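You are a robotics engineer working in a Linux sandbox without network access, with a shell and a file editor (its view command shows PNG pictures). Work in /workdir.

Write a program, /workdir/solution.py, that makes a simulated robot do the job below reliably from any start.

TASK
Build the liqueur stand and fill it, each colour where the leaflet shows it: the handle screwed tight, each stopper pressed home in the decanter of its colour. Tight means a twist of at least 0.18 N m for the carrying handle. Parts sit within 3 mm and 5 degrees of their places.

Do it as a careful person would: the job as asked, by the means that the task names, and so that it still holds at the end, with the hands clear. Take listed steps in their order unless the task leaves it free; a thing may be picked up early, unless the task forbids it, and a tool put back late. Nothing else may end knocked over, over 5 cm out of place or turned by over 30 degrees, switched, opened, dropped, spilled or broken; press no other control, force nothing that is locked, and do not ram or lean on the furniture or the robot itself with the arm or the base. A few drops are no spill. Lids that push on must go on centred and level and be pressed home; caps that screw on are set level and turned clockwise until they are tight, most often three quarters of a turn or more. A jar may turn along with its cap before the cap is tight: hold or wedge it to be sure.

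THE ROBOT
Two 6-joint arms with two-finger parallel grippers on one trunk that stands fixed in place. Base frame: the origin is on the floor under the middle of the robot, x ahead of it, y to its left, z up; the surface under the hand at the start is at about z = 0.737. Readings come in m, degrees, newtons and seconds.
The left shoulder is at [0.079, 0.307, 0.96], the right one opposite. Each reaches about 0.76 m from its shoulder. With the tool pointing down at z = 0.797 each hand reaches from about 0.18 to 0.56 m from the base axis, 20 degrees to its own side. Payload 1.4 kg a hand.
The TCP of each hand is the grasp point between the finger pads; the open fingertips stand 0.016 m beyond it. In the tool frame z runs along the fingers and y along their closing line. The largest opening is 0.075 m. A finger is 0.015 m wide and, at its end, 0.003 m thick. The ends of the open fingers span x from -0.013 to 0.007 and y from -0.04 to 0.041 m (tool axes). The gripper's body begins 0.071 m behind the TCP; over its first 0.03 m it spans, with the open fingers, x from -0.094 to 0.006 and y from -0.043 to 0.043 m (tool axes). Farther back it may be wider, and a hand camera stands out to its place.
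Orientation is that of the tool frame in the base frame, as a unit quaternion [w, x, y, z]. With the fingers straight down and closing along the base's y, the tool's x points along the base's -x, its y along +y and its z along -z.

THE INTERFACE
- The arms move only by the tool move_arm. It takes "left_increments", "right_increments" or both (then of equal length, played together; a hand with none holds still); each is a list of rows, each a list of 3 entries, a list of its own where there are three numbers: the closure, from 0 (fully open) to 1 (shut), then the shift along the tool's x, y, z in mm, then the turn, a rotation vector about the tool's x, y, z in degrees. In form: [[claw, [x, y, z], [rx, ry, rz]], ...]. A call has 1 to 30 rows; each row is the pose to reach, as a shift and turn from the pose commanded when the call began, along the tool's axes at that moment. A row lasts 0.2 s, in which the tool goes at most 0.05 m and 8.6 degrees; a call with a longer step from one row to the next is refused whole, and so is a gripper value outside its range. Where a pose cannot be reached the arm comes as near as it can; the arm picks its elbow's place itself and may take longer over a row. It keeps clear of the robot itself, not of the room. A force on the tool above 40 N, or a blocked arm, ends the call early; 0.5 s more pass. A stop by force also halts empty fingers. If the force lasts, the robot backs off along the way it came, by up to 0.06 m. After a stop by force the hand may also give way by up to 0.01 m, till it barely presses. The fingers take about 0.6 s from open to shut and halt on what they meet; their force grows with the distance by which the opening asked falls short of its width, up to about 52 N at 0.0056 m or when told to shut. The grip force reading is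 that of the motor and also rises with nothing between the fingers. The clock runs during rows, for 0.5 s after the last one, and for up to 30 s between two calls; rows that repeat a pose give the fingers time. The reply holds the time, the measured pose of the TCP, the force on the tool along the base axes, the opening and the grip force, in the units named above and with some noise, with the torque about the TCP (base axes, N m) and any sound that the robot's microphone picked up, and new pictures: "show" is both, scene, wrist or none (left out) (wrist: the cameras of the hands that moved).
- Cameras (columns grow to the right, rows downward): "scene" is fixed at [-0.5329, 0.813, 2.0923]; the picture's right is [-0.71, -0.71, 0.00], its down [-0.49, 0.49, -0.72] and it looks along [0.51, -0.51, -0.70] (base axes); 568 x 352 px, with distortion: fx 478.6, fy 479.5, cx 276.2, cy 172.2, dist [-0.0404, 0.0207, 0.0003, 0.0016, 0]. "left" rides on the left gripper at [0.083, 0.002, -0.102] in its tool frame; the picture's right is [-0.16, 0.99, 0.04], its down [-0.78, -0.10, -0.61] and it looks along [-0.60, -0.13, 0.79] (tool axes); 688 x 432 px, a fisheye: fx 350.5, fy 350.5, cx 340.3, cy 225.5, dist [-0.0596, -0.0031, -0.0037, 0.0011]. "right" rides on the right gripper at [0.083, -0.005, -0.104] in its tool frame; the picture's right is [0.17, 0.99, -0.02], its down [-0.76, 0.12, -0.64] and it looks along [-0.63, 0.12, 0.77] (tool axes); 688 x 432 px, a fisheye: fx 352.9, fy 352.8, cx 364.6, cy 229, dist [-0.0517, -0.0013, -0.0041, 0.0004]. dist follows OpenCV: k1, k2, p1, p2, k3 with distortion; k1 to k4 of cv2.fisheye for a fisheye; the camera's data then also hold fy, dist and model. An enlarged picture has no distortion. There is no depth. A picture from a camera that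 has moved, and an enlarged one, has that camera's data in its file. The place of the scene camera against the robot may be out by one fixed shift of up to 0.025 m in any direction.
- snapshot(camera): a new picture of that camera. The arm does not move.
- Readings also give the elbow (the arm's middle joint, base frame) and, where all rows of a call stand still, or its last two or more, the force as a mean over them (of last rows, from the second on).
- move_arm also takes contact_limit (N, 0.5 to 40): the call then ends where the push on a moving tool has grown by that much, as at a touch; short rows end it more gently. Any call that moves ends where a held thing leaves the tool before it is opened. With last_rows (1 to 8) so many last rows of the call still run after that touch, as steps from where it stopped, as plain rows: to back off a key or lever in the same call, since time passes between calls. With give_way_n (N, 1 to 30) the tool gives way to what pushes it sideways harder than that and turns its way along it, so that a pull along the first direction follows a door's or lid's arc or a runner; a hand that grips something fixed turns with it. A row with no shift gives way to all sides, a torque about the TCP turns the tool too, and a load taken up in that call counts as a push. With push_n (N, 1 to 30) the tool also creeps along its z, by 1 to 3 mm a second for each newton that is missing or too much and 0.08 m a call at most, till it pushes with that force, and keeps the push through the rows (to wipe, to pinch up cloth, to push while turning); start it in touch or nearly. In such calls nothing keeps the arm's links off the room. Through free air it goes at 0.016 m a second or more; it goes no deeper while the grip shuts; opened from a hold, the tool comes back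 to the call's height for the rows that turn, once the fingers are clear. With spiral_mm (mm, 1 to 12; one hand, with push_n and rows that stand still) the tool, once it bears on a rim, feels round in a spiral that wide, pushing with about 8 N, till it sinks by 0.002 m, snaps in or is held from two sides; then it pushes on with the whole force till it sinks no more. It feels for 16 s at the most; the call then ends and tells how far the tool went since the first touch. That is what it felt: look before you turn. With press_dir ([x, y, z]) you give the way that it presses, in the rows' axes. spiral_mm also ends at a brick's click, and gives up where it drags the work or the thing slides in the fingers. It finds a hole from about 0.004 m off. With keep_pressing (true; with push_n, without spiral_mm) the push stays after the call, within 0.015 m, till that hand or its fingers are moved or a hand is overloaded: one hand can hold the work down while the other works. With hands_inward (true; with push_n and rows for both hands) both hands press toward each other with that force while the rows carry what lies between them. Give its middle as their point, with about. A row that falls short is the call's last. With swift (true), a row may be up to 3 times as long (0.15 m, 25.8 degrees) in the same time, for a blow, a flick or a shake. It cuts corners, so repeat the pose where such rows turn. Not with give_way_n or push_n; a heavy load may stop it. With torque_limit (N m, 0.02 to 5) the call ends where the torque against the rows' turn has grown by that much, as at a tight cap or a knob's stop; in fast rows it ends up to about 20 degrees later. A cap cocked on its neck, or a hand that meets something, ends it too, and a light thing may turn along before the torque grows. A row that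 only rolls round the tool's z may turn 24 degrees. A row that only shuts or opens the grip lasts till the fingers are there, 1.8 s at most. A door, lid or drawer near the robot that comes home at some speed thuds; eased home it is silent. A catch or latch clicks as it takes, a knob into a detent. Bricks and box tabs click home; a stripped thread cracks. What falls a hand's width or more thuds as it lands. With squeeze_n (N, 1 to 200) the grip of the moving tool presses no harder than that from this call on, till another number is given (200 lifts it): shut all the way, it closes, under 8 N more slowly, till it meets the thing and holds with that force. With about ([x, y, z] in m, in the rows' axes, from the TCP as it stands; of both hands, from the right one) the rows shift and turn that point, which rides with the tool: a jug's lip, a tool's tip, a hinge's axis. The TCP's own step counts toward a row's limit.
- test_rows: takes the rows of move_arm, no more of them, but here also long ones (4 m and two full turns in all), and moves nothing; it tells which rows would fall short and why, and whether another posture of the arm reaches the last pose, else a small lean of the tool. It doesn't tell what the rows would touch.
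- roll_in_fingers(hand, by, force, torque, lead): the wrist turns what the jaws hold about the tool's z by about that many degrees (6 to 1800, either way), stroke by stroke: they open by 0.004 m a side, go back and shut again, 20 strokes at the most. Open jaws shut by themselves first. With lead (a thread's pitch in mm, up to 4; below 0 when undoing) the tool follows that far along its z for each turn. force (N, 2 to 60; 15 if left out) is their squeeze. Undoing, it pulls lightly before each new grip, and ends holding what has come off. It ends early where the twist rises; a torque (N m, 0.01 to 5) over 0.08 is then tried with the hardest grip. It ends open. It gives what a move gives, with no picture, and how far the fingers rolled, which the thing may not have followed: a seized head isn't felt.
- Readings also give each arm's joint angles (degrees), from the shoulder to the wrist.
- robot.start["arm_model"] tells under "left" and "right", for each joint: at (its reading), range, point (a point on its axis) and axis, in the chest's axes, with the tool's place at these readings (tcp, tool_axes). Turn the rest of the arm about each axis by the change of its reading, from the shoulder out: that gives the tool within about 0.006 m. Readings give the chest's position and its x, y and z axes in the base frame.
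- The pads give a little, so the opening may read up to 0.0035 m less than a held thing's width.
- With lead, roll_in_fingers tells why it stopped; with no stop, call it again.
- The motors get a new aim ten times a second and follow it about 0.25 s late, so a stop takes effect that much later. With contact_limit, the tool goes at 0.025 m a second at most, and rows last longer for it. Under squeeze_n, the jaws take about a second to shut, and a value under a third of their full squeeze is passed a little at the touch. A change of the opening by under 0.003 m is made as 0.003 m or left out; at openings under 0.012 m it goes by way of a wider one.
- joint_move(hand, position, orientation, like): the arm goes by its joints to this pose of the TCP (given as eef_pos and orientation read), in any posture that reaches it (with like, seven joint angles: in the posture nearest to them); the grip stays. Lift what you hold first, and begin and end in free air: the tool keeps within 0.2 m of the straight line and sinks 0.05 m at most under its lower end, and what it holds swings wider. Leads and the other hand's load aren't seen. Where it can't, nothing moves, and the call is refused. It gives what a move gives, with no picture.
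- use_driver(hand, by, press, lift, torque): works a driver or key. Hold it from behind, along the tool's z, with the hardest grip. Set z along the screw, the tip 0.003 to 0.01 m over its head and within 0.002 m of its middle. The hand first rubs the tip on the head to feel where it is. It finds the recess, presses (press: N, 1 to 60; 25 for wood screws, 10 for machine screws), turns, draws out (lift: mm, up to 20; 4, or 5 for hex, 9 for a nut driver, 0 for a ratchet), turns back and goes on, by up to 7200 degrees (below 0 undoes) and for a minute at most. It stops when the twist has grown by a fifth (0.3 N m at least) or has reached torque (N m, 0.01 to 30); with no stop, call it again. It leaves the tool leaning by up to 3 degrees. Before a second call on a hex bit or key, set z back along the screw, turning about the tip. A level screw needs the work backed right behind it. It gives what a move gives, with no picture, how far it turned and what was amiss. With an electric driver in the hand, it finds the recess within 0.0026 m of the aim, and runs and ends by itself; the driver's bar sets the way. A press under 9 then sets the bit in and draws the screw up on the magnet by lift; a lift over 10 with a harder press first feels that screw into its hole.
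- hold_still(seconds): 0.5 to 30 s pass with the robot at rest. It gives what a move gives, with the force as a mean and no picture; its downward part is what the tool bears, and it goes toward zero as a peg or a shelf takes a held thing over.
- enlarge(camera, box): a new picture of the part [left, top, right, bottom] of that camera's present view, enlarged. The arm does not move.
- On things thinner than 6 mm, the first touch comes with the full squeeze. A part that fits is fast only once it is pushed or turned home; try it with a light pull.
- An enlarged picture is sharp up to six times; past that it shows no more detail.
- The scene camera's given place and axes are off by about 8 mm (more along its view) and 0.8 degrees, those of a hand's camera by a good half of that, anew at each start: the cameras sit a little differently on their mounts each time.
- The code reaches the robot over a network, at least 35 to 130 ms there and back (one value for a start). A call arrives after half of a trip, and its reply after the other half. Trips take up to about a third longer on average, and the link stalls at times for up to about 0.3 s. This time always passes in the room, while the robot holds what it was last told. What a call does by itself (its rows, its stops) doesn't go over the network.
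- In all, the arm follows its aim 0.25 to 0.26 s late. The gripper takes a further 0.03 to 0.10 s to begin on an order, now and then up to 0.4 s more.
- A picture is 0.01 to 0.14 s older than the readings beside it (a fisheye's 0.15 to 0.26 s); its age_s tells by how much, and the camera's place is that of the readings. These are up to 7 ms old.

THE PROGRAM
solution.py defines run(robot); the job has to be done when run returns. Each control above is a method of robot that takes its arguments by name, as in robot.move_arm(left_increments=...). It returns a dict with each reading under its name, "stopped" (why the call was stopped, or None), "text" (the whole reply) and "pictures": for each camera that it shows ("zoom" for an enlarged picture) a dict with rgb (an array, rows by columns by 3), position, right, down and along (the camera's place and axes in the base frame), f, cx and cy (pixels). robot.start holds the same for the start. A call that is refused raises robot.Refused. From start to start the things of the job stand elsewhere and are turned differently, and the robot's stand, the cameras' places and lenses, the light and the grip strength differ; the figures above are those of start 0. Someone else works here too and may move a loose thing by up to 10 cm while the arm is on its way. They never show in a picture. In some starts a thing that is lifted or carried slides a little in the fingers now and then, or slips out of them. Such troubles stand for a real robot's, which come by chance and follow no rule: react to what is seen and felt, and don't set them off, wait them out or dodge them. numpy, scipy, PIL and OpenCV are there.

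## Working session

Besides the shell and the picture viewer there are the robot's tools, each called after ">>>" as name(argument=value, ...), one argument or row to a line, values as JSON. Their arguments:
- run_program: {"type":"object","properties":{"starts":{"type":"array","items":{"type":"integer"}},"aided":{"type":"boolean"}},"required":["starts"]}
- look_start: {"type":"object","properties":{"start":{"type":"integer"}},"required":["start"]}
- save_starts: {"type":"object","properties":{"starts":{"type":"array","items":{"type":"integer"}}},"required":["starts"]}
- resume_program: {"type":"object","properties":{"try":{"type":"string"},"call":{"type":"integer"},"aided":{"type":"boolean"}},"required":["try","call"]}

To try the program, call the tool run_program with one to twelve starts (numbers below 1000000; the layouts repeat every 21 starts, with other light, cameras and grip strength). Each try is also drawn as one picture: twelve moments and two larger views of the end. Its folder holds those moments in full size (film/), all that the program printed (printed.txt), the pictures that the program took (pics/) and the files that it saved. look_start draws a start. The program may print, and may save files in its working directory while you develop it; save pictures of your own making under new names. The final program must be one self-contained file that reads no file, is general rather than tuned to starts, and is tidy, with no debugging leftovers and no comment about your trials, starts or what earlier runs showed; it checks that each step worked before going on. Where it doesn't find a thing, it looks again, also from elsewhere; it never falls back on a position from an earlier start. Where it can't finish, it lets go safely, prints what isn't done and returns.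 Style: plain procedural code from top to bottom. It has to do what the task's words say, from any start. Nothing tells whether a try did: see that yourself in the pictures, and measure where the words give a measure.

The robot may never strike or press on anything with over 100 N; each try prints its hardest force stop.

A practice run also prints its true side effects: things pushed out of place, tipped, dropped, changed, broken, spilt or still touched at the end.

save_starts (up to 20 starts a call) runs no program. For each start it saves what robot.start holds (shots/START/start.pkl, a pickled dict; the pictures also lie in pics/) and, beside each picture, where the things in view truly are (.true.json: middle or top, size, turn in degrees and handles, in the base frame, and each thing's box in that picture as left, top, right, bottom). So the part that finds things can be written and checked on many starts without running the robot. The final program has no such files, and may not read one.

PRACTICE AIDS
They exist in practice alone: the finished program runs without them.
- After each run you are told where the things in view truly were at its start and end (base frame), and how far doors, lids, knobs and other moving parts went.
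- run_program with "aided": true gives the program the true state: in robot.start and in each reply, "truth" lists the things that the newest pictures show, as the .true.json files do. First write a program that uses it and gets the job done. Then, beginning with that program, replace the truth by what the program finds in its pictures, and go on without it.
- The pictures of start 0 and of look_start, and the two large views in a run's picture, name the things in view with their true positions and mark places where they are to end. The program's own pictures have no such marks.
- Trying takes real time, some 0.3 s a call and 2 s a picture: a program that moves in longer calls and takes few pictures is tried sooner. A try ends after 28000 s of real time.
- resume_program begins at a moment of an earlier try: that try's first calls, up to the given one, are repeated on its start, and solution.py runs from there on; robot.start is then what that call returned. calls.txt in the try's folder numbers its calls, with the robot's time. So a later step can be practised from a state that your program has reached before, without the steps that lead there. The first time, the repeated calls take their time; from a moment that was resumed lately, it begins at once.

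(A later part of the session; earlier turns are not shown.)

>>> run_program(
  starts=[400,403,406,409,413,415,418,422,428,432],
)

```text
start 400: the program ran to its end; ended at 1294 s after 861 calls; force stops 0; side effects: none; picture: runs/039_start400/film.png
truly, at the start (base frame, m): liqueur stand base middle [0.58, 0.045, 0.775], turned -156.0 degrees; brass pillar middle [0.291, 0.52, 0.765], turned -98.0 degrees; brass pillar middle [0.435, 0.209, 0.765], turned 135.0 degrees; brass pillar middle [0.361, 0.528, 0.765], turned -132.0 degrees; brass pillar middle [0.297, 0.376, 0.765], turned 109.0 degrees; gallery plate middle [0.501, 0.4, 0.766], turned 98.0 degrees; opaline glass middle [0.74, -0.205, 0.769], turned 62.0 degrees; opaline glass middle [0.358, -0.072, 0.769], turned -96.0 degrees; opaline glass middle [0.616, -0.157, 0.769], turned 21.0 degrees; opaline glass middle [0.347, 0.002, 0.769], turned 127.0 degrees; opaline glass middle [0.486, -0.115, 0.769], turned 144.0 degrees; opaline glass middle [0.668, -0.181, 0.769], turned -76.0 degrees; opaline decanter middle [0.424, -0.324, 0.801], turned 152.0 degrees; opaline decanter middle [0.525, -0.416, 0.801], turned 17.0 degrees; carrying handle middle [0.466, -0.204, 0.757], turned -156.0 degrees; stopper middle [0.388, 0.16, 0.753], turned -70.0 degrees
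truly, at the end (base frame, m): liqueur stand base middle [0.58, 0.044, 0.775], turned -156.0 degrees; brass pillar middle [0.65, 0.151, 0.776], turned -85.0 degrees; brass pillar middle [0.706, 0.022, 0.776], turned 79.0 degrees; brass pillar middle [0.511, -0.063, 0.776], turned 97.0 degrees; brass pillar middle [0.455, 0.065, 0.776], turned 150.0 degrees; gallery plate middle [0.58, 0.044, 0.794], turned 23.0 degrees; opaline glass middle [0.558, 0.097, 0.793], turned 75.0 degrees; opaline glass middle [0.613, 0.12, 0.793], turned -41.0 degrees; opaline glass middle [0.502, 0.072, 0.793], turned 46.0 degrees; opaline glass middle [0.549, -0.033, 0.793], turned 163.0 degrees; opaline glass middle [0.659, 0.015, 0.793], turned 140.0 degrees; opaline glass middle [0.604, -0.01, 0.793], turned -40.0 degrees; opaline decanter middle [0.529, 0.022, 0.825], turned -108.0 degrees; opaline decanter middle [0.633, 0.065, 0.825], turned 97.0 degrees; carrying handle middle [0.58, 0.044, 0.858], turned -6.0 degrees; stopper middle [0.529, 0.022, 0.89], turned -142.0 degrees
The stand is built and filled.

start 403: the program ran to its end; ended at 1108 s after 737 calls; force stops 0; side effects: none; picture: runs/039_start403/film.png
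truly, at the start (base frame, m): liqueur stand base middle [0.586, -0.057, 0.778], turned -93.0 degrees; brass pillar middle [0.422, 0.436, 0.768], turned 173.0 degrees; brass pillar middle [0.484, 0.103, 0.768], turned -158.0 degrees; brass pillar middle [0.547, 0.374, 0.768], turned -168.0 degrees; brass pillar middle [0.381, 0.166, 0.768], turned 18.0 degrees; gallery plate middle [0.711, 0.292, 0.771], turned 95.0 degrees; opaline glass middle [0.433, -0.193, 0.772], turned -20.0 degrees; opaline glass middle [0.727, 0.018, 0.772], turned 70.0 degrees; opaline glass middle [0.486, -0.383, 0.772], turned 128.0 degrees; opaline glass middle [0.495, -0.229, 0.772], turned -36.0 degrees; opaline glass middle [0.427, 0.022, 0.772], turned 130.0 degrees; opaline glass middle [0.703, -0.501, 0.772], turned -6.0 degrees; opaline decanter middle [0.602, -0.357, 0.802], turned -75.0 degrees; opaline decanter middle [0.524, -0.29, 0.802], turned -99.0 degrees; carrying handle middle [0.752, -0.265, 0.76], turned 90.0 degrees; stopper middle [0.431, 0.07, 0.757], turned -63.0 degrees
truly, at the end (base frame, m): liqueur stand base middle [0.559, -0.029, 0.778], turned -119.0 degrees; brass pillar middle [0.549, 0.091, 0.779], turned 106.0 degrees; brass pillar middle [0.453, -0.086, 0.779], turned 107.0 degrees; brass pillar middle [0.665, 0.027, 0.779], turned -163.0 degrees; brass pillar middle [0.569, -0.149, 0.779], turned -13.0 degrees; gallery plate middle [0.559, -0.029, 0.796], turned 61.0 degrees; opaline glass middle [0.484, -0.053, 0.795], turned 151.0 degrees; opaline glass middle [0.539, 0.046, 0.795], turned 97.0 degrees; opaline glass middle [0.51, -0.003, 0.795], turned 179.0 degrees; opaline glass middle [0.581, -0.105, 0.795], turned -38.0 degrees; opaline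 glass middle [0.635, -0.006, 0.795], turned 82.0 degrees; opaline glass middle [0.607, -0.056, 0.795], turned 74.0 degrees; opaline decanter middle [0.533, -0.076, 0.825], turned -22.0 degrees; opaline decanter middle [0.584, 0.019, 0.825], turned -103.0 degrees; carrying handle middle [0.559, -0.029, 0.856], turned 84.0 degrees; stopper middle [0.533, -0.076, 0.886], turned -177.0 degrees
The stand is built and filled.

start 406: the program ran to its end; ended at 1218 s after 743 calls; force stops 0; side effects: none; picture: runs/039_start406/film.png
truly, at the start (base frame, m): liqueur stand base middle [0.549, -0.156, 0.78], turned 145.0 degrees; brass pillar middle [0.316, 0.013, 0.77], turned -160.0 degrees; brass pillar middle [0.296, 0.088, 0.77], turned -50.0 degrees; brass pillar middle [0.431, 0.331, 0.77], turned -9.0 degrees; brass pillar middle [0.419, 0.16, 0.77], turned -37.0 degrees; gallery plate middle [0.568, 0.16, 0.768], turned 101.0 degrees; opaline glass middle [0.363, -0.388, 0.774], turned -58.0 degrees; opaline glass middle [0.486, -0.373, 0.774], turned -79.0 degrees; opaline glass middle [0.586, -0.471, 0.774], turned 157.0 degrees; opaline glass middle [0.729, -0.424, 0.774], turned -84.0 degrees; opaline glass middle [0.67, -0.421, 0.774], turned 102.0 degrees; opaline glass middle [0.378, -0.262, 0.774], turned 118.0 degrees; opaline decanter middle [0.543, -0.357, 0.806], turned 128.0 degrees; opaline decanter middle [0.404, -0.582, 0.806], turned -106.0 degrees; carrying handle middle [0.547, -0.564, 0.762], turned 117.0 degrees; stopper middle [0.296, 0.268, 0.758], turned 97.0 degrees
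truly, at the end (base frame, m): liqueur stand base middle [0.549, -0.156, 0.78], turned 145.0 degrees; brass pillar middle [0.423, -0.153, 0.781], turned -51.0 degrees; brass pillar middle [0.596, -0.273, 0.781], turned -146.0 degrees; brass pillar middle [0.502, -0.038, 0.781], turned -118.0 degrees; gallery plate middle [0.55, -0.156, 0.799], turned 145.0 degrees; opaline glass middle [0.469, -0.169, 0.798], turned -4.0 degrees; opaline glass middle [0.565, -0.237, 0.798], turned -87.0 degrees; opaline glass middle [0.517, -0.202, 0.798], turned -144.0 degrees; opaline glass middle [0.583, -0.108, 0.798], turned -124.0 degrees; opaline glass middle [0.535, -0.075, 0.798], turned 142.0 degrees; opaline glass middle [0.631, -0.143, 0.798], turned -147.0 degrees; opaline decanter middle [0.597, -0.188, 0.83], turned -135.0 degrees; opaline decanter middle [0.504, -0.124, 0.83], turned -69.0 degrees; carrying handle middle [0.549, -0.156, 0.863], turned -175.0 degrees; stopper middle [0.597, -0.188, 0.894], turned -154.0 degrees; stopper middle [0.504, -0.124, 0.894], turned 118.0 degrees
The stand is built and filled.

start 409: the program ran to its end; ended at 1286 s after 816 calls; force stops 0; side effects: none; picture: runs/039_start409/film.png
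truly, at the start (base frame, m): liqueur stand base middle [0.546, -0.149, 0.77], turned -91.0 degrees; brass pillar middle [0.542, 0.047, 0.76], turned -106.0 degrees; brass pillar middle [0.395, 0.107, 0.76], turned -19.0 degrees; brass pillar middle [0.579, 0.325, 0.76], turned -52.0 degrees; brass pillar middle [0.536, 0.231, 0.76], turned -74.0 degrees; gallery plate middle [0.678, 0.12, 0.76], turned 69.0 degrees; opaline glass middle [0.569, -0.345, 0.764], turned -174.0 degrees; opaline glass middle [0.587, -0.407, 0.764], turned 145.0 degrees; opaline glass middle [0.396, -0.328, 0.764], turned 72.0 degrees; opaline glass middle [0.696, -0.225, 0.764], turned -62.0 degrees; opaline glass middle [0.375, -0.46, 0.764], turned -120.0 degrees; opaline glass middle [0.66, -0.594, 0.764], turned -151.0 degrees; opaline decanter middle [0.396, -0.193, 0.796], turned -10.0 degrees; opaline decanter middle [0.642, -0.465, 0.796], turned -20.0 degrees; carrying handle middle [0.557, -0.497, 0.752], turned -111.0 degrees; stopper middle [0.523, 0.146, 0.748], turned 91.0 degrees
truly, at the end (base frame, m): liqueur stand base middle [0.509, -0.15, 0.77], turned -114.0 degrees; brass pillar middle [0.529, -0.276, 0.771], turned -69.0 degrees; brass pillar middle [0.401, -0.219, 0.771], turned -14.0 degrees; brass pillar middle [0.616, -0.082, 0.771], turned -98.0 degrees; brass pillar middle [0.488, -0.024, 0.771], turned -131.0 degrees; gallery plate middle [0.508, -0.15, 0.79], turned 66.0 degrees; opaline glass middle [0.43, -0.182, 0.788], turned 149.0 degrees; opaline glass middle [0.48, -0.073, 0.788], turned 158.0 degrees; opaline glass middle [0.455, -0.126, 0.788], turned 120.0 degrees; opaline glass middle [0.585, -0.118, 0.788], turned -136.0 degrees; opaline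 glass middle [0.536, -0.229, 0.788], turned -143.0 degrees; opaline glass middle [0.56, -0.174, 0.788], turned -52.0 degrees; opaline decanter middle [0.485, -0.204, 0.82], turned 27.0 degrees; opaline decanter middle [0.531, -0.097, 0.82], turned -59.0 degrees; carrying handle middle [0.509, -0.15, 0.854], turned 45.0 degrees; stopper middle [0.485, -0.204, 0.886], turned 128.0 degrees
The stand is built and filled.

start 413: the program ran to its end; ended at 1071 s after 691 calls; force stops 0; side effects: none; picture: runs/039_start413/film.png
truly, at the start (base frame, m): liqueur stand base middle [0.552, -0.147, 0.784], turned -2.0 degrees; brass pillar middle [0.502, 0.04, 0.774], turned -11.0 degrees; brass pillar middle [0.389, 0.052, 0.774], turned 20.0 degrees; brass pillar middle [0.384, 0.004, 0.774], turned -144.0 degrees; brass pillar middle [0.527, 0.177, 0.757], turned 85.0 degrees; gallery plate middle [0.644, 0.116, 0.775], turned -99.0 degrees; opaline glass middle [0.432, -0.275, 0.778], turned -11.0 degrees; opaline glass middle [0.632, -0.47, 0.778], turned -132.0 degrees; opaline glass middle [0.482, -0.362, 0.778], turned 2.0 degrees; opaline glass middle [0.471, -0.415, 0.778], turned -58.0 degrees; opaline glass middle [0.56, -0.379, 0.778], turned -67.0 degrees; opaline glass middle [0.418, -0.383, 0.778], turned 1.0 degrees; opaline decanter middle [0.406, -0.498, 0.811], turned 119.0 degrees; opaline decanter middle [0.49, -0.617, 0.811], turned -103.0 degrees; carrying handle middle [0.642, -0.566, 0.766], turned -12.0 degrees; stopper middle [0.407, 0.199, 0.762], turned -42.0 degrees
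truly, at the end (base frame, m): liqueur stand base middle [0.553, -0.148, 0.784], turned -3.0 degrees; brass pillar middle [0.665, -0.081, 0.786], turned 10.0 degrees; brass pillar middle [0.658, -0.224, 0.786], turned -39.0 degrees; brass pillar middle [0.447, -0.071, 0.786], turned -164.0 degrees; brass pillar middle [0.441, -0.215, 0.786], turned 57.0 degrees; gallery plate middle [0.553, -0.149, 0.804], turned 177.0 degrees; opaline glass middle [0.489, -0.206, 0.803], turned 178.0 degrees; opaline glass middle [0.611, -0.21, 0.803], turned -111.0 degrees; opaline glass middle [0.55, -0.207, 0.803], turned 5.0 degrees; opaline glass middle [0.495, -0.086, 0.803], turned -33.0 degrees; opaline glass middle [0.617, -0.092, 0.803], turned -73.0 degrees; opaline glass middle [0.555, -0.09, 0.803], turned 61.0 degrees; opaline decanter middle [0.61, -0.15, 0.835], turned -144.0 degrees; opaline decanter middle [0.494, -0.147, 0.835], turned -59.0 degrees; carrying handle middle [0.553, -0.148, 0.87], turned 147.0 degrees; stopper middle [0.61, -0.15, 0.902], turned -70.0 degrees
The stand is built and filled.

start 415: the program ran to its end; ended at 1301 s after 786 calls; force stops 0; side effects: none; picture: runs/039_start415/film.png
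truly, at the start (base frame, m): liqueur stand base middle [0.546, -0.074, 0.773], turned 92.0 degrees; brass pillar middle [0.455, 0.251, 0.763], turned 171.0 degrees; brass pillar middle [0.41, 0.011, 0.763], turned 158.0 degrees; brass pillar middle [0.452, 0.196, 0.763], turned 125.0 degrees; brass pillar middle [0.367, 0.045, 0.763], turned 150.0 degrees; gallery plate middle [0.588, 0.249, 0.761], turned -92.0 degrees; opaline glass middle [0.743, -0.29, 0.767], turned 106.0 degrees; opaline glass middle [0.706, -0.128, 0.767], turned -74.0 degrees; opaline glass middle [0.483, -0.517, 0.767], turned -73.0 degrees; opaline glass middle [0.417, -0.273, 0.767], turned -77.0 degrees; opaline glass middle [0.65, -0.253, 0.767], turned 77.0 degrees; opaline glass middle [0.479, -0.257, 0.767], turned -51.0 degrees; opaline decanter middle [0.505, -0.407, 0.799], turned -53.0 degrees; opaline decanter middle [0.402, -0.083, 0.799], turned 176.0 degrees; carrying handle middle [0.652, -0.426, 0.755], turned -128.0 degrees; stopper middle [0.419, -0.217, 0.751], turned -87.0 degrees
truly, at the end (base frame, m): liqueur stand base middle [0.505, -0.074, 0.773], turned 105.0 degrees; brass pillar middle [0.546, 0.046, 0.774], turned 150.0 degrees; brass pillar middle [0.464, -0.193, 0.774], turned 164.0 degrees; brass pillar middle [0.411, 0.011, 0.774], turned -30.0 degrees; brass pillar middle [0.599, -0.158, 0.774], turned 120.0 degrees; gallery plate middle [0.505, -0.074, 0.792], turned -75.0 degrees; opaline glass middle [0.435, -0.031, 0.791], turned 106.0 degrees; opaline glass middle [0.45, -0.088, 0.791], turned -109.0 degrees; opaline glass middle [0.465, -0.146, 0.791], turned 178.0 degrees; opaline glass middle [0.561, -0.059, 0.791], turned -99.0 degrees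; opaline glass middle [0.546, -0.002, 0.791], turned 70.0 degrees; opaline glass middle [0.576, -0.116, 0.791], turned 38.0 degrees; opaline decanter middle [0.519, -0.129, 0.822], turned 53.0 degrees; opaline decanter middle [0.49, -0.019, 0.822], turned 65.0 degrees; carrying handle middle [0.505, -0.074, 0.856], turned 143.0 degrees; stopper middle [0.519, -0.129, 0.887], turned -155.0 degrees
The stand is built and filled.

start 418: the program ran to its end; ended at 1186 s after 737 calls; force stops 0; side effects: none; picture: runs/039_start418/film.png
truly, at the start (base frame, m): liqueur stand base middle [0.553, -0.093, 0.778], turned -8.0 degrees; brass pillar middle [0.351, -0.016, 0.768], turned -63.0 degrees; brass pillar middle [0.411, 0.056, 0.752], turned -95.0 degrees; brass pillar middle [0.403, 0.336, 0.768], turned 172.0 degrees; brass pillar middle [0.405, 0.201, 0.768], turned 0.0 degrees; gallery plate middle [0.558, 0.16, 0.768], turned -66.0 degrees; opaline glass middle [0.728, -0.414, 0.773], turned 80.0 degrees; opaline glass middle [0.643, -0.432, 0.773], turned -72.0 degrees; opaline glass middle [0.538, -0.254, 0.773], turned -57.0 degrees; opaline glass middle [0.499, -0.408, 0.773], turned 21.0 degrees; opaline glass middle [0.389, -0.186, 0.773], turned -160.0 degrees; opaline glass middle [0.542, -0.517, 0.773], turned -88.0 degrees; opaline decanter middle [0.681, -0.282, 0.805], turned -100.0 degrees; opaline decanter middle [0.409, -0.315, 0.805], turned -34.0 degrees; carrying handle middle [0.566, -0.321, 0.76], turned 30.0 degrees; stopper middle [0.294, 0.19, 0.757], turned 12.0 degrees
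truly, at the end (base frame, m): liqueur stand base middle [0.553, -0.093, 0.778], turned -8.0 degrees; brass pillar middle [0.65, -0.177, 0.78], turned -139.0 degrees; brass pillar middle [0.438, -0.149, 0.78], turned -1.0 degrees; brass pillar middle [0.457, -0.009, 0.78], turned -24.0 degrees; brass pillar middle [0.668, -0.037, 0.78], turned -44.0 degrees; gallery plate middle [0.553, -0.092, 0.798], turned -7.0 degrees; opaline glass middle [0.546, -0.149, 0.796], turned 136.0 degrees; opaline glass middle [0.606, -0.159, 0.796], turned 2.0 degrees; opaline glass middle [0.487, -0.143, 0.796], turned -35.0 degrees; opaline glass middle [0.502, -0.027, 0.796], turned 2.0 degrees; opaline glass middle [0.62, -0.043, 0.796], turned -122.0 degrees; opaline glass middle [0.562, -0.035, 0.796], turned 47.0 degrees; opaline decanter middle [0.609, -0.099, 0.829], turned -40.0 degrees; opaline decanter middle [0.496, -0.086, 0.829], turned -94.0 degrees; carrying handle middle [0.553, -0.093, 0.862], turned -166.0 degrees; stopper middle [0.609, -0.099, 0.894], turned 81.0 degrees
The stand is built and filled.

start 422: the program ran to its end; ended at 1214 s after 708 calls; force stops 0; side effects: liqueur pink decanter on the floor; picture: runs/039_start422/film.png
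truly, at the start (base frame, m): liqueur stand base middle [0.532, -0.204, 0.778], turned -93.0 degrees; brass pillar middle [0.335, -0.034, 0.768], turned -93.0 degrees; brass pillar middle [0.465, 0.188, 0.768], turned -163.0 degrees; brass pillar middle [0.337, 0.029, 0.768], turned -113.0 degrees; brass pillar middle [0.396, 0.23, 0.768], turned -55.0 degrees; gallery plate middle [0.58, 0.101, 0.767], turned -105.0 degrees; opaline glass middle [0.661, -0.248, 0.772], turned -156.0 degrees; opaline glass middle [0.336, -0.661, 0.772], turned -153.0 degrees; opaline glass middle [0.524, -0.498, 0.772], turned 78.0 degrees; opaline glass middle [0.606, -0.455, 0.772], turned 132.0 degrees; opaline glass middle [0.518, -0.429, 0.772], turned 174.0 degrees; opaline glass middle [0.37, -0.291, 0.772], turned 52.0 degrees; opaline decanter middle [0.328, -0.202, 0.804], turned 110.0 degrees; opaline decanter middle [0.605, -0.589, 0.804], turned -80.0 degrees; carrying handle middle [0.477, -0.671, 0.759], turned -148.0 degrees; stopper middle [0.44, -0.025, 0.755], turned -60.0 degrees
truly, at the end (base frame, m): liqueur stand base middle [0.501, -0.224, 0.778], turned -116.0 degrees; brass pillar middle [0.518, -0.352, 0.779], turned -127.0 degrees; brass pillar middle [0.485, -0.095, 0.779], turned 110.0 degrees; brass pillar middle [0.39, -0.29, 0.779], turned -131.0 degrees; brass pillar middle [0.613, -0.157, 0.779], turned -160.0 degrees; gallery plate middle [0.501, -0.224, 0.798], turned -116.0 degrees; opaline glass middle [0.58, -0.194, 0.796], turned 156.0 degrees; opaline glass middle [0.553, -0.25, 0.796], turned 60.0 degrees; opaline glass middle [0.527, -0.306, 0.796], turned 104.0 degrees; opaline glass middle [0.475, -0.143, 0.796], turned -169.0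 degrees; opaline glass middle [0.423, -0.252, 0.796], turned 28.0 degrees; opaline glass middle [0.448, -0.198, 0.796], turned -109.0 degrees; opaline decanter middle [0.375, -0.343, 0.03], turned 169.0 degrees; opaline decanter middle [0.605, -0.589, 0.804], turned -80.0 degrees; carrying handle middle [0.501, -0.224, 0.863], turned -104.0 degrees; stopper middle [0.44, -0.025, 0.755], turned -60.0 degrees
Not done: putting each decanter in its place, and all that follows it.

start 428: the program ran to its end; ended at 1093 s after 696 calls; force stops 0; side effects: none; picture: runs/039_start428/film.png
truly, at the start (base frame, m): liqueur stand base middle [0.471, -0.117, 0.78], turned 2.0 degrees; brass pillar middle [0.407, 0.166, 0.77], turned -41.0 degrees; brass pillar middle [0.308, 0.136, 0.77], turned -177.0 degrees; brass pillar middle [0.423, 0.297, 0.77], turned -60.0 degrees; brass pillar middle [0.501, -0.002, 0.77], turned -136.0 degrees; gallery plate middle [0.625, 0.192, 0.769], turned -72.0 degrees; opaline glass middle [0.53, -0.287, 0.774], turned 135.0 degrees; opaline glass middle [0.634, -0.315, 0.774], turned -119.0 degrees; opaline glass middle [0.36, -0.255, 0.774], turned 171.0 degrees; opaline glass middle [0.359, -0.332, 0.774], turned 131.0 degrees; opaline glass middle [0.377, -0.464, 0.774], turned -29.0 degrees; opaline glass middle [0.486, -0.478, 0.774], turned 63.0 degrees; opaline decanter middle [0.661, -0.097, 0.806], turned -1.0 degrees; opaline decanter middle [0.791, -0.503, 0.806], turned -178.0 degrees; carrying handle middle [0.662, -0.548, 0.762], turned -150.0 degrees; stopper middle [0.475, 0.077, 0.758], turned -87.0 degrees
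truly, at the end (base frame, m): liqueur stand base middle [0.472, -0.118, 0.78], turned 2.0 degrees; brass pillar middle [0.575, -0.045, 0.781], turned -52.0 degrees; brass pillar middle [0.368, -0.191, 0.781], turned -91.0 degrees; brass pillar middle [0.364, -0.051, 0.781], turned 67.0 degrees; brass pillar middle [0.579, -0.185, 0.781], turned 164.0 degrees; gallery plate middle [0.472, -0.119, 0.799], turned -178.0 degrees; opaline glass middle [0.414, -0.177, 0.798], turned -8.0 degrees; opaline glass middle [0.533, -0.175, 0.798], turned -80.0 degrees; opaline glass middle [0.474, -0.176, 0.798], turned 148.0 degrees; opaline glass middle [0.411, -0.063, 0.798], turned -160.0 degrees; opaline glass middle [0.471, -0.061, 0.798], turned -135.0 degrees; opaline glass middle [0.531, -0.06, 0.798], turned 98.0 degrees; opaline decanter middle [0.529, -0.117, 0.83], turned 39.0 degrees; opaline decanter middle [0.417, -0.121, 0.83], turned -179.0 degrees; carrying handle middle [0.472, -0.118, 0.863], turned 158.0 degrees; stopper middle [0.529, -0.117, 0.894], turned 108.0 degrees
The stand is built and filled.

start 432: the program ran to its end; ended at 1067 s after 651 calls; force stops 0; side effects: none; picture: runs/039_start432/film.png
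truly, at the start (base frame, m): liqueur stand base middle [0.527, 0.025, 0.78], turned -103.0 degrees; brass pillar middle [0.489, 0.352, 0.77], turned -131.0 degrees; brass pillar middle [0.365, 0.382, 0.77], turned 75.0 degrees; brass pillar middle [0.415, 0.108, 0.77], turned 43.0 degrees; brass pillar middle [0.365, 0.124, 0.77], turned -150.0 degrees; gallery plate middle [0.623, 0.381, 0.769], turned -60.0 degrees; opaline glass middle [0.615, -0.368, 0.774], turned 142.0 degrees; opaline glass middle [0.532, -0.202, 0.774], turned -82.0 degrees; opaline glass middle [0.404, -0.132, 0.774], turned -26.0 degrees; opaline glass middle [0.432, -0.192, 0.774], turned 115.0 degrees; opaline glass middle [0.415, 0.063, 0.774], turned 102.0 degrees; opaline glass middle [0.504, -0.268, 0.774], turned -51.0 degrees; opaline decanter middle [0.548, -0.394, 0.805], turned -163.0 degrees; opaline decanter middle [0.721, -0.185, 0.805], turned -43.0 degrees; carrying handle middle [0.679, -0.072, 0.762], turned -141.0 degrees; stopper middle [0.342, 0.467, 0.759], turned -111.0 degrees
truly, at the end (base frame, m): liqueur stand base middle [0.528, 0.025, 0.78], turned -103.0 degrees; brass pillar middle [0.439, -0.059, 0.781], turned -165.0 degrees; brass pillar middle [0.485, 0.14, 0.781], turned -41.0 degrees; brass pillar middle [0.617, 0.109, 0.781], turned 113.0 degrees; brass pillar middle [0.571, -0.09, 0.781], turned 176.0 degrees; gallery plate middle [0.529, 0.025, 0.798], turned -103.0 degrees; opaline glass middle [0.474, 0.037, 0.797], turned -154.0 degrees; opaline glass middle [0.462, -0.018, 0.797], turned -66.0 degrees; opaline glass middle [0.488, 0.094, 0.797], turned 34.0 degrees; opaline glass middle [0.569, -0.043, 0.797], turned 61.0 degrees;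 opaline glass middle [0.596, 0.068, 0.797], turned 131.0 degrees; opaline glass middle [0.583, 0.011, 0.797], turned -2.0 degrees; opaline decanter middle [0.516, -0.028, 0.828], turned -105.0 degrees; opaline decanter middle [0.542, 0.079, 0.828], turned -65.0 degrees; carrying handle middle [0.528, 0.025, 0.86], turned 114.0 degrees; stopper middle [0.516, -0.028, 0.89], turned 170.0 degrees
The stand is built and filled.
```

View /workdir/runs/039_start422/film.png

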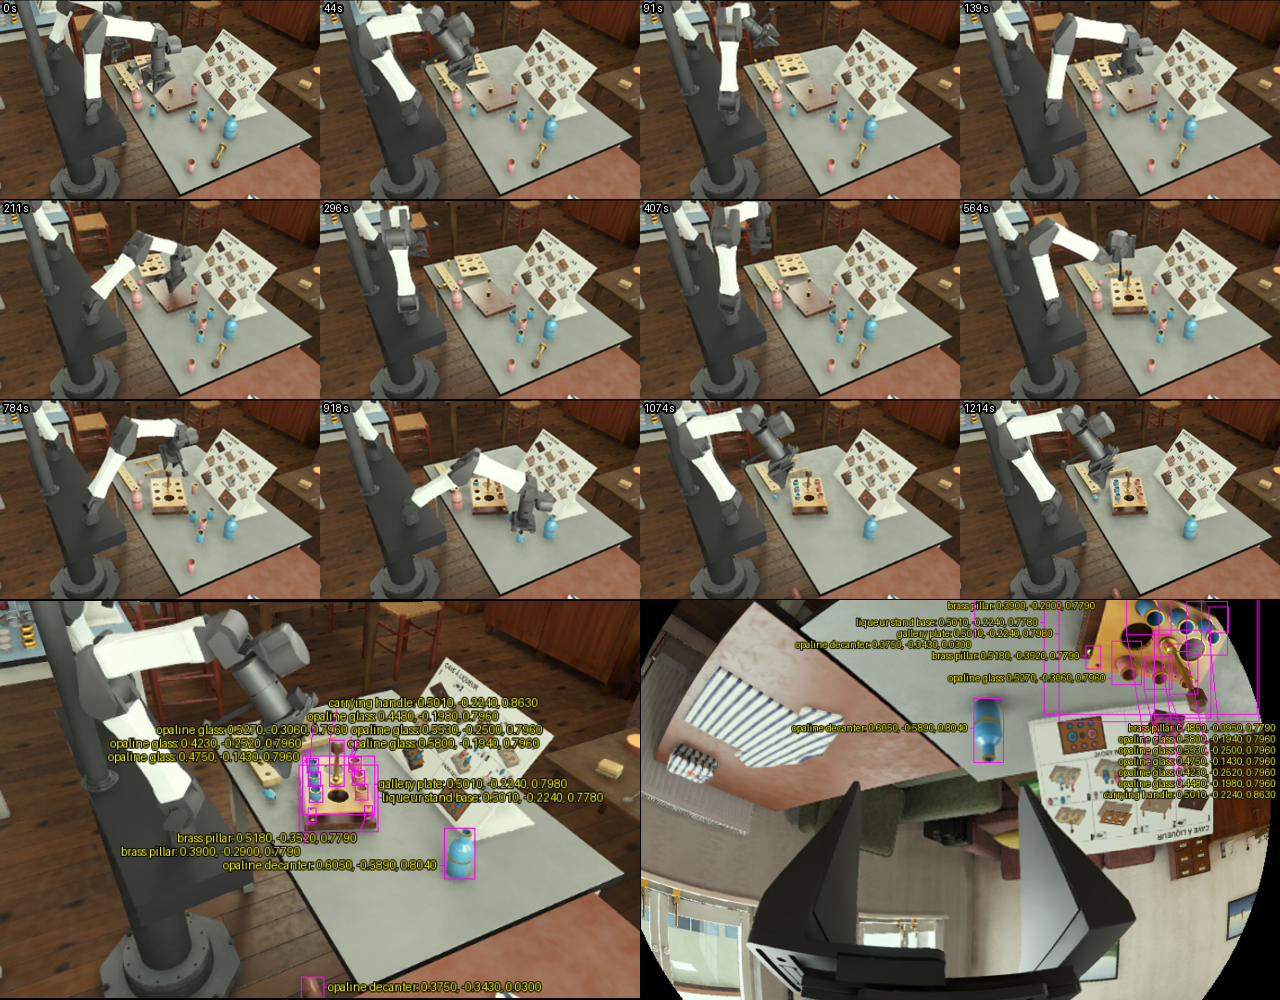

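```bash
cd /workdir/runs/039_start422; ls; cat printed.txt; wc -l calls.txt; tail -130 calls.txt | cut -c1-260; ls pics | tail -60 | grep png
```

```text
calls.txt
film
film.png
pics
printed.txt
solution.py
Not done: putting each decanter in its place, and all that follows it.
708 calls.txt
579 939.8 s enlarge
580 941.8 s move_arm
581 943.3 s move_arm
582 945.7 s move_arm
583 947.2 s move_arm
584 948.8 s move_arm
585 949.0 s enlarge
586 951.0 s move_arm
587 957.7 s move_arm
588 959.1 s move_arm
589 959.2 s enlarge
590 959.7 s enlarge
591 961.1 s move_arm
592 962.7 s move_arm
593 962.9 s enlarge
594 964.2 s move_arm
595 965.7 s move_arm
596 967.4 s move_arm
597 967.5 s enlarge
598 969.3 s move_arm
599 975.8 s move_arm
600 977.2 s move_arm
601 977.3 s enlarge
602 977.5 s enlarge
603 979.2 s move_arm
604 979.3 s enlarge
605 981.3 s move_arm
606 982.8 s move_arm
607 985.2 s move_arm
608 986.7 s move_arm
609 988.3 s move_arm
610 988.5 s enlarge
611 990.9 s move_arm
612 992.3 s move_arm
613 992.5 s enlarge
614 993.8 s enlarge
615 995.2 s move_arm
616 996.8 s move_arm
617 997.0 s enlarge
618 998.3 s move_arm
619 999.6 s move_arm
620 1001.4 s move_arm
621 1003.2 s move_arm
622 1004.6 s move_arm
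623 1009.0 s move_arm
624 1009.1 s enlarge
625 1012.8 s move_arm
626 1012.9 s enlarge
627 1016.5 s move_arm
628 1019.7 s move_arm
629 1019.8 s enlarge
630 1023.6 s move_arm
631 1026.4 s move_arm
632 1026.5 s enlarge
633 1030.1 s move_arm
634 1030.2 s enlarge
635 1033.7 s move_arm
636 1036.2 s move_arm
637 1036.3 s enlarge
638 1039.0 s move_arm
639 1043.0 s move_arm
640 1043.1 s enlarge
641 1047.3 s move_arm
642 1050.5 s move_arm
643 1050.7 s enlarge
644 1054.1 s move_arm
645 1059.2 s move_arm
646 1060.7 s move_arm
647 1060.8 s enlarge
648 1062.5 s move_arm
649 1067.6 s move_arm
650 1070.5 s move_arm
651 1070.7 s enlarge
652 1074.4 s move_arm
653 1078.2 s move_arm
654 1078.4 s enlarge
655 1081.5 s move_arm
656 1081.7 s enlarge
657 1086.0 s move_arm
658 1087.7 s move_arm
659 1087.8 s enlarge
660 1089.9 s move_arm
661 1091.9 s move_arm
662 1093.6 s move_arm
663 1093.7 s enlarge
664 1097.7 s move_arm
665 1100.8 s move_arm
666 1101.0 s enlarge
667 1105.8 s move_arm
668 1109.7 s move_arm
669 1109.9 s enlarge
670 1114.4 s move_arm
671 1118.1 s move_arm
672 1118.3 s enlarge
673 1122.4 s move_arm
674 1124.5 s move_arm
675 1124.7 s enlarge
676 1132.1 s move_arm
677 1132.2 s enlarge
678 1134.6 s move_arm
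679 1134.7 s enlarge
680 1139.2 s move_arm
681 1145.2 s move_arm
682 1145.3 s enlarge
683 1151.5 s move_arm
684 1155.1 s move_arm
685 1155.2 s enlarge
686 1159.1 s move_arm
687 1159.2 s enlarge
688 1161.3 s move_arm
689 1165.2 s move_arm
690 1166.6 s move_arm
691 1166.7 s enlarge
692 1170.8 s move_arm
693 1174.6 s move_arm
694 1174.7 s enlarge
695 1178.7 s move_arm
696 1183.9 s move_arm
697 1184.1 s enlarge
698 1189.4 s move_arm
699 1192.8 s move_arm
700 1192.9 s enlarge
701 1197.3 s move_arm
702 1197.4 s enlarge
703 1201.7 s move_arm
704 1204.6 s move_arm
705 1204.8 s enlarge
706 1210.5 s move_arm
707 1210.7 s enlarge
708 1214.3 s move_arm
676_zoom.png
678_zoom.png
682_zoom.png
685_zoom.png
687_zoom.png
690_zoom.png
693_zoom.png
696_zoom.png
700_zoom.png
704_zoom.png
708_zoom.png
710_zoom.png
713_zoom.png
717_zoom.png
720_zoom.png
723_zoom.png
726_zoom.png
729_zoom.png
732_zoom.png
734_zoom.png
737_zoom.png
740_zoom.png
742_zoom.png
746_zoom.png
749_zoom.png
752_zoom.png
756_zoom.png
758_zoom.png
761_zoom.png
763_zoom.png
```

```bash
cd /workdir/dev; cat raw.py; cat mont.py; ls ../runs/039_start422/pics | grep png | tail -60 | tr '\n' ' '; ls ../runs/039_start422/film; cat ../runs/039_start422/pics/676_zoom.json
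```

```text
import sys,cv2
from show import load
from mont import mont
ims=[]
for a in sys.argv[3:]:
    r,ns=a.split(':');views,_=load(r)
    for v in views:
        if str(v['n']) in ns.split(','):
            im=cv2.imread(v['file']);cv2.putText(im,f"{r} {v['n']} {v['by']}",(5,24),0,.8,(0,0,255),2);ims.append(im)
mont(ims,'/workdir/v/a.png',int(sys.argv[1]),float(sys.argv[2]))
import sys, cv2, numpy as np
def mont(files, out, cols=2, scale=1.0):
    ims=[cv2.imread(f) if isinstance(f,str) else f for f in files]
    ims=[cv2.resize(i,None,fx=scale,fy=scale,interpolation=cv2.INTER_CUBIC if scale>1 else cv2.INTER_AREA) for i in ims]
    h=max(i.shape[0] for i in ims); w=max(i.shape[1] for i in ims)
    rows=(len(ims)+cols-1)//cols
    M=np.zeros((rows*h,cols*w,3),np.uint8)
    for k,i in enumerate(ims):
        M[(k//cols)*h:(k//cols)*h+i.shape[0],(k%cols)*w:(k%cols)*w+i.shape[1]]=i
        if isinstance(files[k],str): cv2.putText(M,'/'.join(files[k].split('/')[-3:]),((k%cols)*w+3,(k//cols)*h+12),0,0.4,(0,255,0),1)
    cv2.imwrite(out,M)
if __name__=='__main__':
    mont(sys.argv[4:],sys.argv[1],int(sys.argv[2]),float(sys.argv[3]))
578_zoom.png 580_zoom.png 587_zoom.png 589_zoom.png 590_zoom.png 593_zoom.png 598_zoom.png 602_zoom.png 603_zoom.png 605_zoom.png 611_zoom.png 615_zoom.png 616_zoom.png 619_zoom.png 623_zoom.png 627_zoom.png 628_zoom.png 630_zoom.png 636_zoom.png 640_zoom.png 641_zoom.png 644_zoom.png 649_zoom.png 653_zoom.png 654_zoom.png 656_zoom.png 662_zoom.png 665_zoom.png 666_zoom.png 669_zoom.png 676_zoom.png 678_zoom.png 682_zoom.png 685_zoom.png 687_zoom.png 690_zoom.png 693_zoom.png 696_zoom.png 700_zoom.png 704_zoom.png 708_zoom.png 710_zoom.png 713_zoom.png 717_zoom.png 720_zoom.png 723_zoom.png 726_zoom.png 729_zoom.png 732_zoom.png 734_zoom.png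 737_zoom.png 740_zoom.png 742_zoom.png 746_zoom.png 749_zoom.png 752_zoom.png 756_zoom.png 758_zoom.png 761_zoom.png 763_zoom.png 00_0s.png
01_44s.png
02_91s.png
03_139s.png
04_211s.png
05_296s.png
06_407s.png
07_564s.png
08_784s.png
09_918s.png
10_1074s.png
11_1214s.png
{"position": [0.2398, -0.1444, 1.1211], "right": [0.4237, 0.8567, 0.2943], "down": [0.6088, -0.5098, 0.6078], "along": [0.6708, -0.0784, -0.7375], "f": 470.3, "cx": 525.0, "cy": 561.9, "age_s": 0.22}
```

```bash
cd /workdir; cat src/70_handle.py
```

```text
# ---------------------------------------------------------------- picking up and putting in
# A place is a pose "at" in the frame of a "host", with the "depth" by which the thing sinks into it.

def pose_of(place, lift=0.0):
    return shifted(place["host"]["T"] @ place["at"], UP * lift)


def carried(kind, old, new):
    """The least motion that takes a thing from one pose to another, leaving out turns that change nothing."""
    if kind in SLAB:
        new = min(new @ spins_of(kind), key=lambda T: abs(wrap(yaw_of(T) - yaw_of(old))))
        return new @ inverse(old)
    return pose(new[:3, 3], align(old[:3, 2], new[:3, 2])) @ pose(-old[:3, 3])


def squared(in_hand, slack=0.0):
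    """A thing's pose in the hand, turned about the pinch until its axis is within slack of lying flat on the pads."""
    axis, foot = in_hand[:3, 2], in_hand[:3, 3]
    pinch = pose(foot + axis * (axis @ (UP * 8 * MM - foot)))
    flat = unit(np.array([axis[0], np.clip(axis[1], -slack, slack), axis[2]]))
    return pinch @ pose(axes=align(axis, flat)) @ inverse(pinch) @ in_hand


def measure_in_hand(hand, view, flip=False):
    """Find how the held thing sits in the fingers; it may have slid or swung between the pads.

    The plate may show nearly edge on, and then only a close guess leads to it.
    """
    thing, tool, best = arms[hand]["held"], tool_pose(hand), None
    swings = [(angle, 2) for angle in np.arange(1, 10) if thing["kind"] == "plate"] + [(angle, 9) for angle in (4, 9, 16, 26)]
    for swing, doubt in [(0, 2), (0, 9)] + [(way * angle, doubt) for angle, doubt in swings for way in (1, -1)]:
        thing["T"] = tool @ pose(axes=about(1, swing * DEG)) @ thing["in hand"]
        found = best_fit(view, thing, (2, 6, 2, doubt + 1, 1, doubt + 1), doubt * MM, tool[:3, :3], flip)
        if matches(found, best["match"] + 0.04 if best else 0.4) and found["count"] > 60:
            best = found
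        if matches(best, 0.62):
            break
    if best:
        thing["in hand"] = squared(inverse(tool) @ best["T"], 3 * DEG)
    thing["T"] = tool @ thing["in hand"]


def move_stand(change):
    for thing in world["things"]:
        if thing.get("mounted"):
            moved = change @ thing["T"]
            thing["T"] = pose(moved[:3, 3], about(2, yaw_of(moved)))


def close_fit(view, part, doubt):
    """Fit the base or the plate to a close picture of a bit of it; what that tells little of, such as the height, stays."""
    found = best_fit(view, part, (0.15, 0.15, 0.3, 2, 2, 1.5), doubt)
    if found:
        before, info = part["T"] @ found["centre"], found["info"] * (60 / view["f"]) ** 2
        stiffness = np.diag((np.array([0.02, 0.02, 0.3, 1.3, 1.3, 0.8]) * np.repeat([DEG, MM], 3)) ** -2)
        step = np.linalg.solve(info + stiffness, info @ as_nudge(inverse(before) @ found["T"] @ found["centre"]))
        found["T"] = before @ nudge(step) @ inverse(found["centre"])
    return found


def measure_stand(hand, part, doubt, view=None):
    """Look at the base or the plate, or use a close picture of it, and correct the pose of all that is mounted."""
    found = close_fit(view, part, doubt) if view else slab_fit(look_at(hand, part, 0.0, 0.75), part, doubt)
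    if matches(found, 0.45):
        move_stand(found["T"] @ inverse(part["T"]))
    return matches(found, 0.45)


def measure_host(hand, host, view=None):
    """Correct the pose of what takes a thing: by a close picture if there is one, else by ever wider ones.

    A decanter that is hidden behind its stopper is placed by the plate.
    """
    correct = measure_stand if host["kind"] in SLAB else measure
    if host["kind"] == "table" or (view and correct(hand, host, 4 * MM, view)) or correct(hand, host, 4 * MM):
        return True
    if host["kind"] == "decanter":
        host["T"] = pose_of(host["place"])
        return measure_host(hand, host["place"]["host"])
    return correct(hand, host, 0.015)


def find_stand_again(hand):
    """Search widely for a stand that someone may have moved."""
    part = [thing for thing in known("base") + known("plate") if thing.get("mounted")][-1]
    view = go_and_see(hand, middle_of(part), 0.12, 0.4) and look_at(hand, part, 0.1)
    starts = part["T"] @ pose(axes=about(2, np.arange(-32, 33, 4) * DEG)) if view else []
    found = best_of(fit(view, part, (1, 1, 5, 100, 100, 2), 0.11, guess=T) for T in starts)
    if matches(found):
        move_stand(found["T"] @ inverse(part["T"]))


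def rise(hand, height=HOVER):
    """Go up and away, as far as the joints allow."""
    tools = backed_off(tool_pose(hand), np.linspace([height], 0, 9))
    return glide(hand, tools[np.argmax(leeway(joints_for(hand, tools)) > 0)])


def let_go(hand, opening):
    arm = arms[hand]
    del arm["held"]["in hand"]
    arm["held"] = None
    set_fingers(hand, opening, 2)


def has_dropped(hand):
    """Whether the held thing is gone from the fingers; if so, it will be searched for."""
    thing = arms[hand]["held"]
    if thing and not still_holds(hand):
        let_go(hand, 0.03)
        forget(thing)
    return not arms[hand]["held"]


def grasp(move):
    """Go to a thing, see where it is now, and shut the fingers on it. Tells whether they hold it."""
    hand, thing, tool, width, opening = (move[key] for key in ("hand", "thing", "tool", "width", "opening"))
    arm, planned = arms[hand], thing["T"]
    park(OTHER[hand])
    arm["opening"] = arm["release"] = opening
    if not travel(hand, joints_for(hand, backed_off(tool, HOVER))):
        return False
    scan(hand, middle_of(thing), 0.16)
    if not (measure_host(hand, thing) if thing.get("mounted") else is_known(thing) and measure(hand, thing, 10 * MM, flip=True)):
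        if not thing.get("mounted"):
            forget(thing)
        return False
    goal = carried(thing["kind"], planned, thing["T"]) @ tool
    if length(as_nudge(inverse(tool) @ goal) / np.repeat([0.4, 0.02], 3)) > 1:
        return False
    if np.isinf(rate_tools(hand, goal[None], np.array([opening]), thing, thing["T"], 0.02)[0]):
        return False
    reached = all(settle(hand, backed_off(goal, height), 3 * MM) for height in (HOVER, 4 * MM))
    if reached and measure(hand, thing, 2 * MM):
        goal = carried(thing["kind"], planned, thing["T"]) @ tool
    if reached and settle(hand, goal):
        shut_on(hand, width)
        if -7 * MM < arm["width"] - width < 6 * MM:
            return True
        set_fingers(hand, opening, 2)
    rise(hand)
    return False


def pick(move):
    """Take a thing and lift it. Tells whether it is held."""
    hand, thing = move["hand"], move["thing"]
    if not grasp(move):
        return False
    arms[hand]["held"], thing["origin"] = thing, thing["T"]
    thing["in hand"] = squared(inverse(tool_pose(hand)) @ thing["T"])
    rise(hand)
    if not has_dropped(hand):
        measure_in_hand(hand, look_at(hand, thing), flip=thing["kind"] == "pillar" and not upright(thing))
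    return bool(arms[hand]["held"])


def grip_now(hand):
    arm = arms[hand]
    return {"T": inverse(arm["held"]["in hand"])[None], "opening": np.array([arm["release"]]), "cost": np.zeros(1)}


def tool_over(thing, tool, place, lift):
    """The tool's pose, much like the given one, that has the held thing so high over its place."""
    return carried(thing["kind"], tool @ thing["in hand"], pose_of(place, lift)) @ tool


def line_up(hand, tool, place):
    """Steer the held thing by sight until it hangs just over its place. Tells whether that worked."""
    thing, aim = arms[hand]["held"], tool
    for closely in [False] + [True] * 3 * (place["depth"] > 0):
        if has_dropped(hand):
            return False
        view = look_at(hand, thing, 0.012)
        measure_in_hand(hand, view)
        if not measure_host(hand, place["host"], view if closely else None):
            return False
        before, aim = aim, tool_over(thing, tool, place, max(place["depth"], place["proud"]) + 3.5 * MM)
        if closely and length(((aim - before) @ thing["in hand"])[:3, 3]) < 1.2 * MM:
            break
        if not settle(hand, aim, 2.2 * MM):
            return False
    return True


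def sink(hand, tool, place, feelers):
    """Lower the held thing into its place; where it catches on the rim, feel round a few times.

    Pressed on the rim, the wrist yields and the thing slides on outward, so each try starts a little short.
    """
    thing, depth, q = arms[hand]["held"], place["depth"], arms[hand]["q"]
    short = (tool_at(hand, pushing_down(q, 1.0)) - tool_at(hand, q))[:3, 3] * [1, 1, 0]
    offsets = [0.2 * short] + [short + about(2, 2.4 * i + feelers) @ [1.8 * MM * np.sqrt(i), 0, 0] for i in range(feelers)]

    def reaches(lift):
        stopped = glide(hand, shifted(tool_over(thing, tool, place, lift), offsets[0]), 0.08)
        return np.inf if stopped else thing["T"][2, 3] - pose_of(place)[2, 3]

    for lift in [depth - 8 * MM, depth - 14 * MM][:int(depth / 8 / MM)] + [-2 * MM]:
        while (height := reaches(lift)) > max(lift, place["proud"]) + 3.3 * MM:
            del offsets[0]
            if not offsets or height > depth + 4 * MM or np.isinf(reaches(height + 1.5 * MM)):
                return False
        offsets[0] = offsets[0] / 2
    return True


def lead_in(hand, place):
    """Carry the held thing over a place and lower it in. Tells whether it went down."""
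    thing, depth = arms[hand]["held"], place["depth"]
    for feelers in (4, 8, 12) if depth else (0,):
        cost, (tool,) = rate_grips(hand, thing, pose_of(place), grip_now(hand), depth + LEAD_IN)
        above = tool_over(thing, tool, place, depth + LEAD_IN)
        if np.isinf(cost[0]) or not travel(hand, joints_for(hand, above)):
            break
        lined_up = line_up(hand, tool, place)
        if lined_up and sink(hand, tool, place, feelers) and not has_dropped(hand):
            return True
        rise(hand, above[2, 3] - tool_pose(hand)[2, 3])
        if has_dropped(hand):
            break
        if depth and not lined_up:
            find_stand_again(hand)
        if feelers > 4:
            world["failures"].append((hand, tool))
    return False


def sits_in(hand, thing, place):
    """Look at a thing that was let go, from elsewhere too if need be. Tells whether it is in its place."""
    sides, seen, lean = [], False, (1.2 if thing["kind"] == "plate" and place["depth"] else 6) * DEG
    while len(sides) < 3:
        view, fits = look_at(hand, thing, 0.012), []
        for start in (carried(thing["kind"], thing["T"], pose_of(place)) @ thing["T"], thing["T"]):
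            thing["T"] = start
            fits.append(best_fit(view, thing, (1.5, 1.5, 5, 2, 2, 3), 5 * MM))
        found = best_of(fits)
        if matches(found):
            thing["T"], seen = found["T"], True
            off = inverse(pose_of(place)) @ thing["T"]
            if length(off[:2, 3]) < 4.5 * MM and off[2, 3] < place["proud"] + 3 * MM and off[2, 2] > np.cos(lean):
                return True
        if not place["depth"]:
            break
        sides.append(unit(tool_pose(hand)[:3, :3] @ [0.5, 0, -1]))
        if go_and_see(hand, middle_of(thing), 0.06, 0.25, UP, sides):
            measure_host(hand, place["host"])
    if not seen:
        forget(thing)
    return False
```

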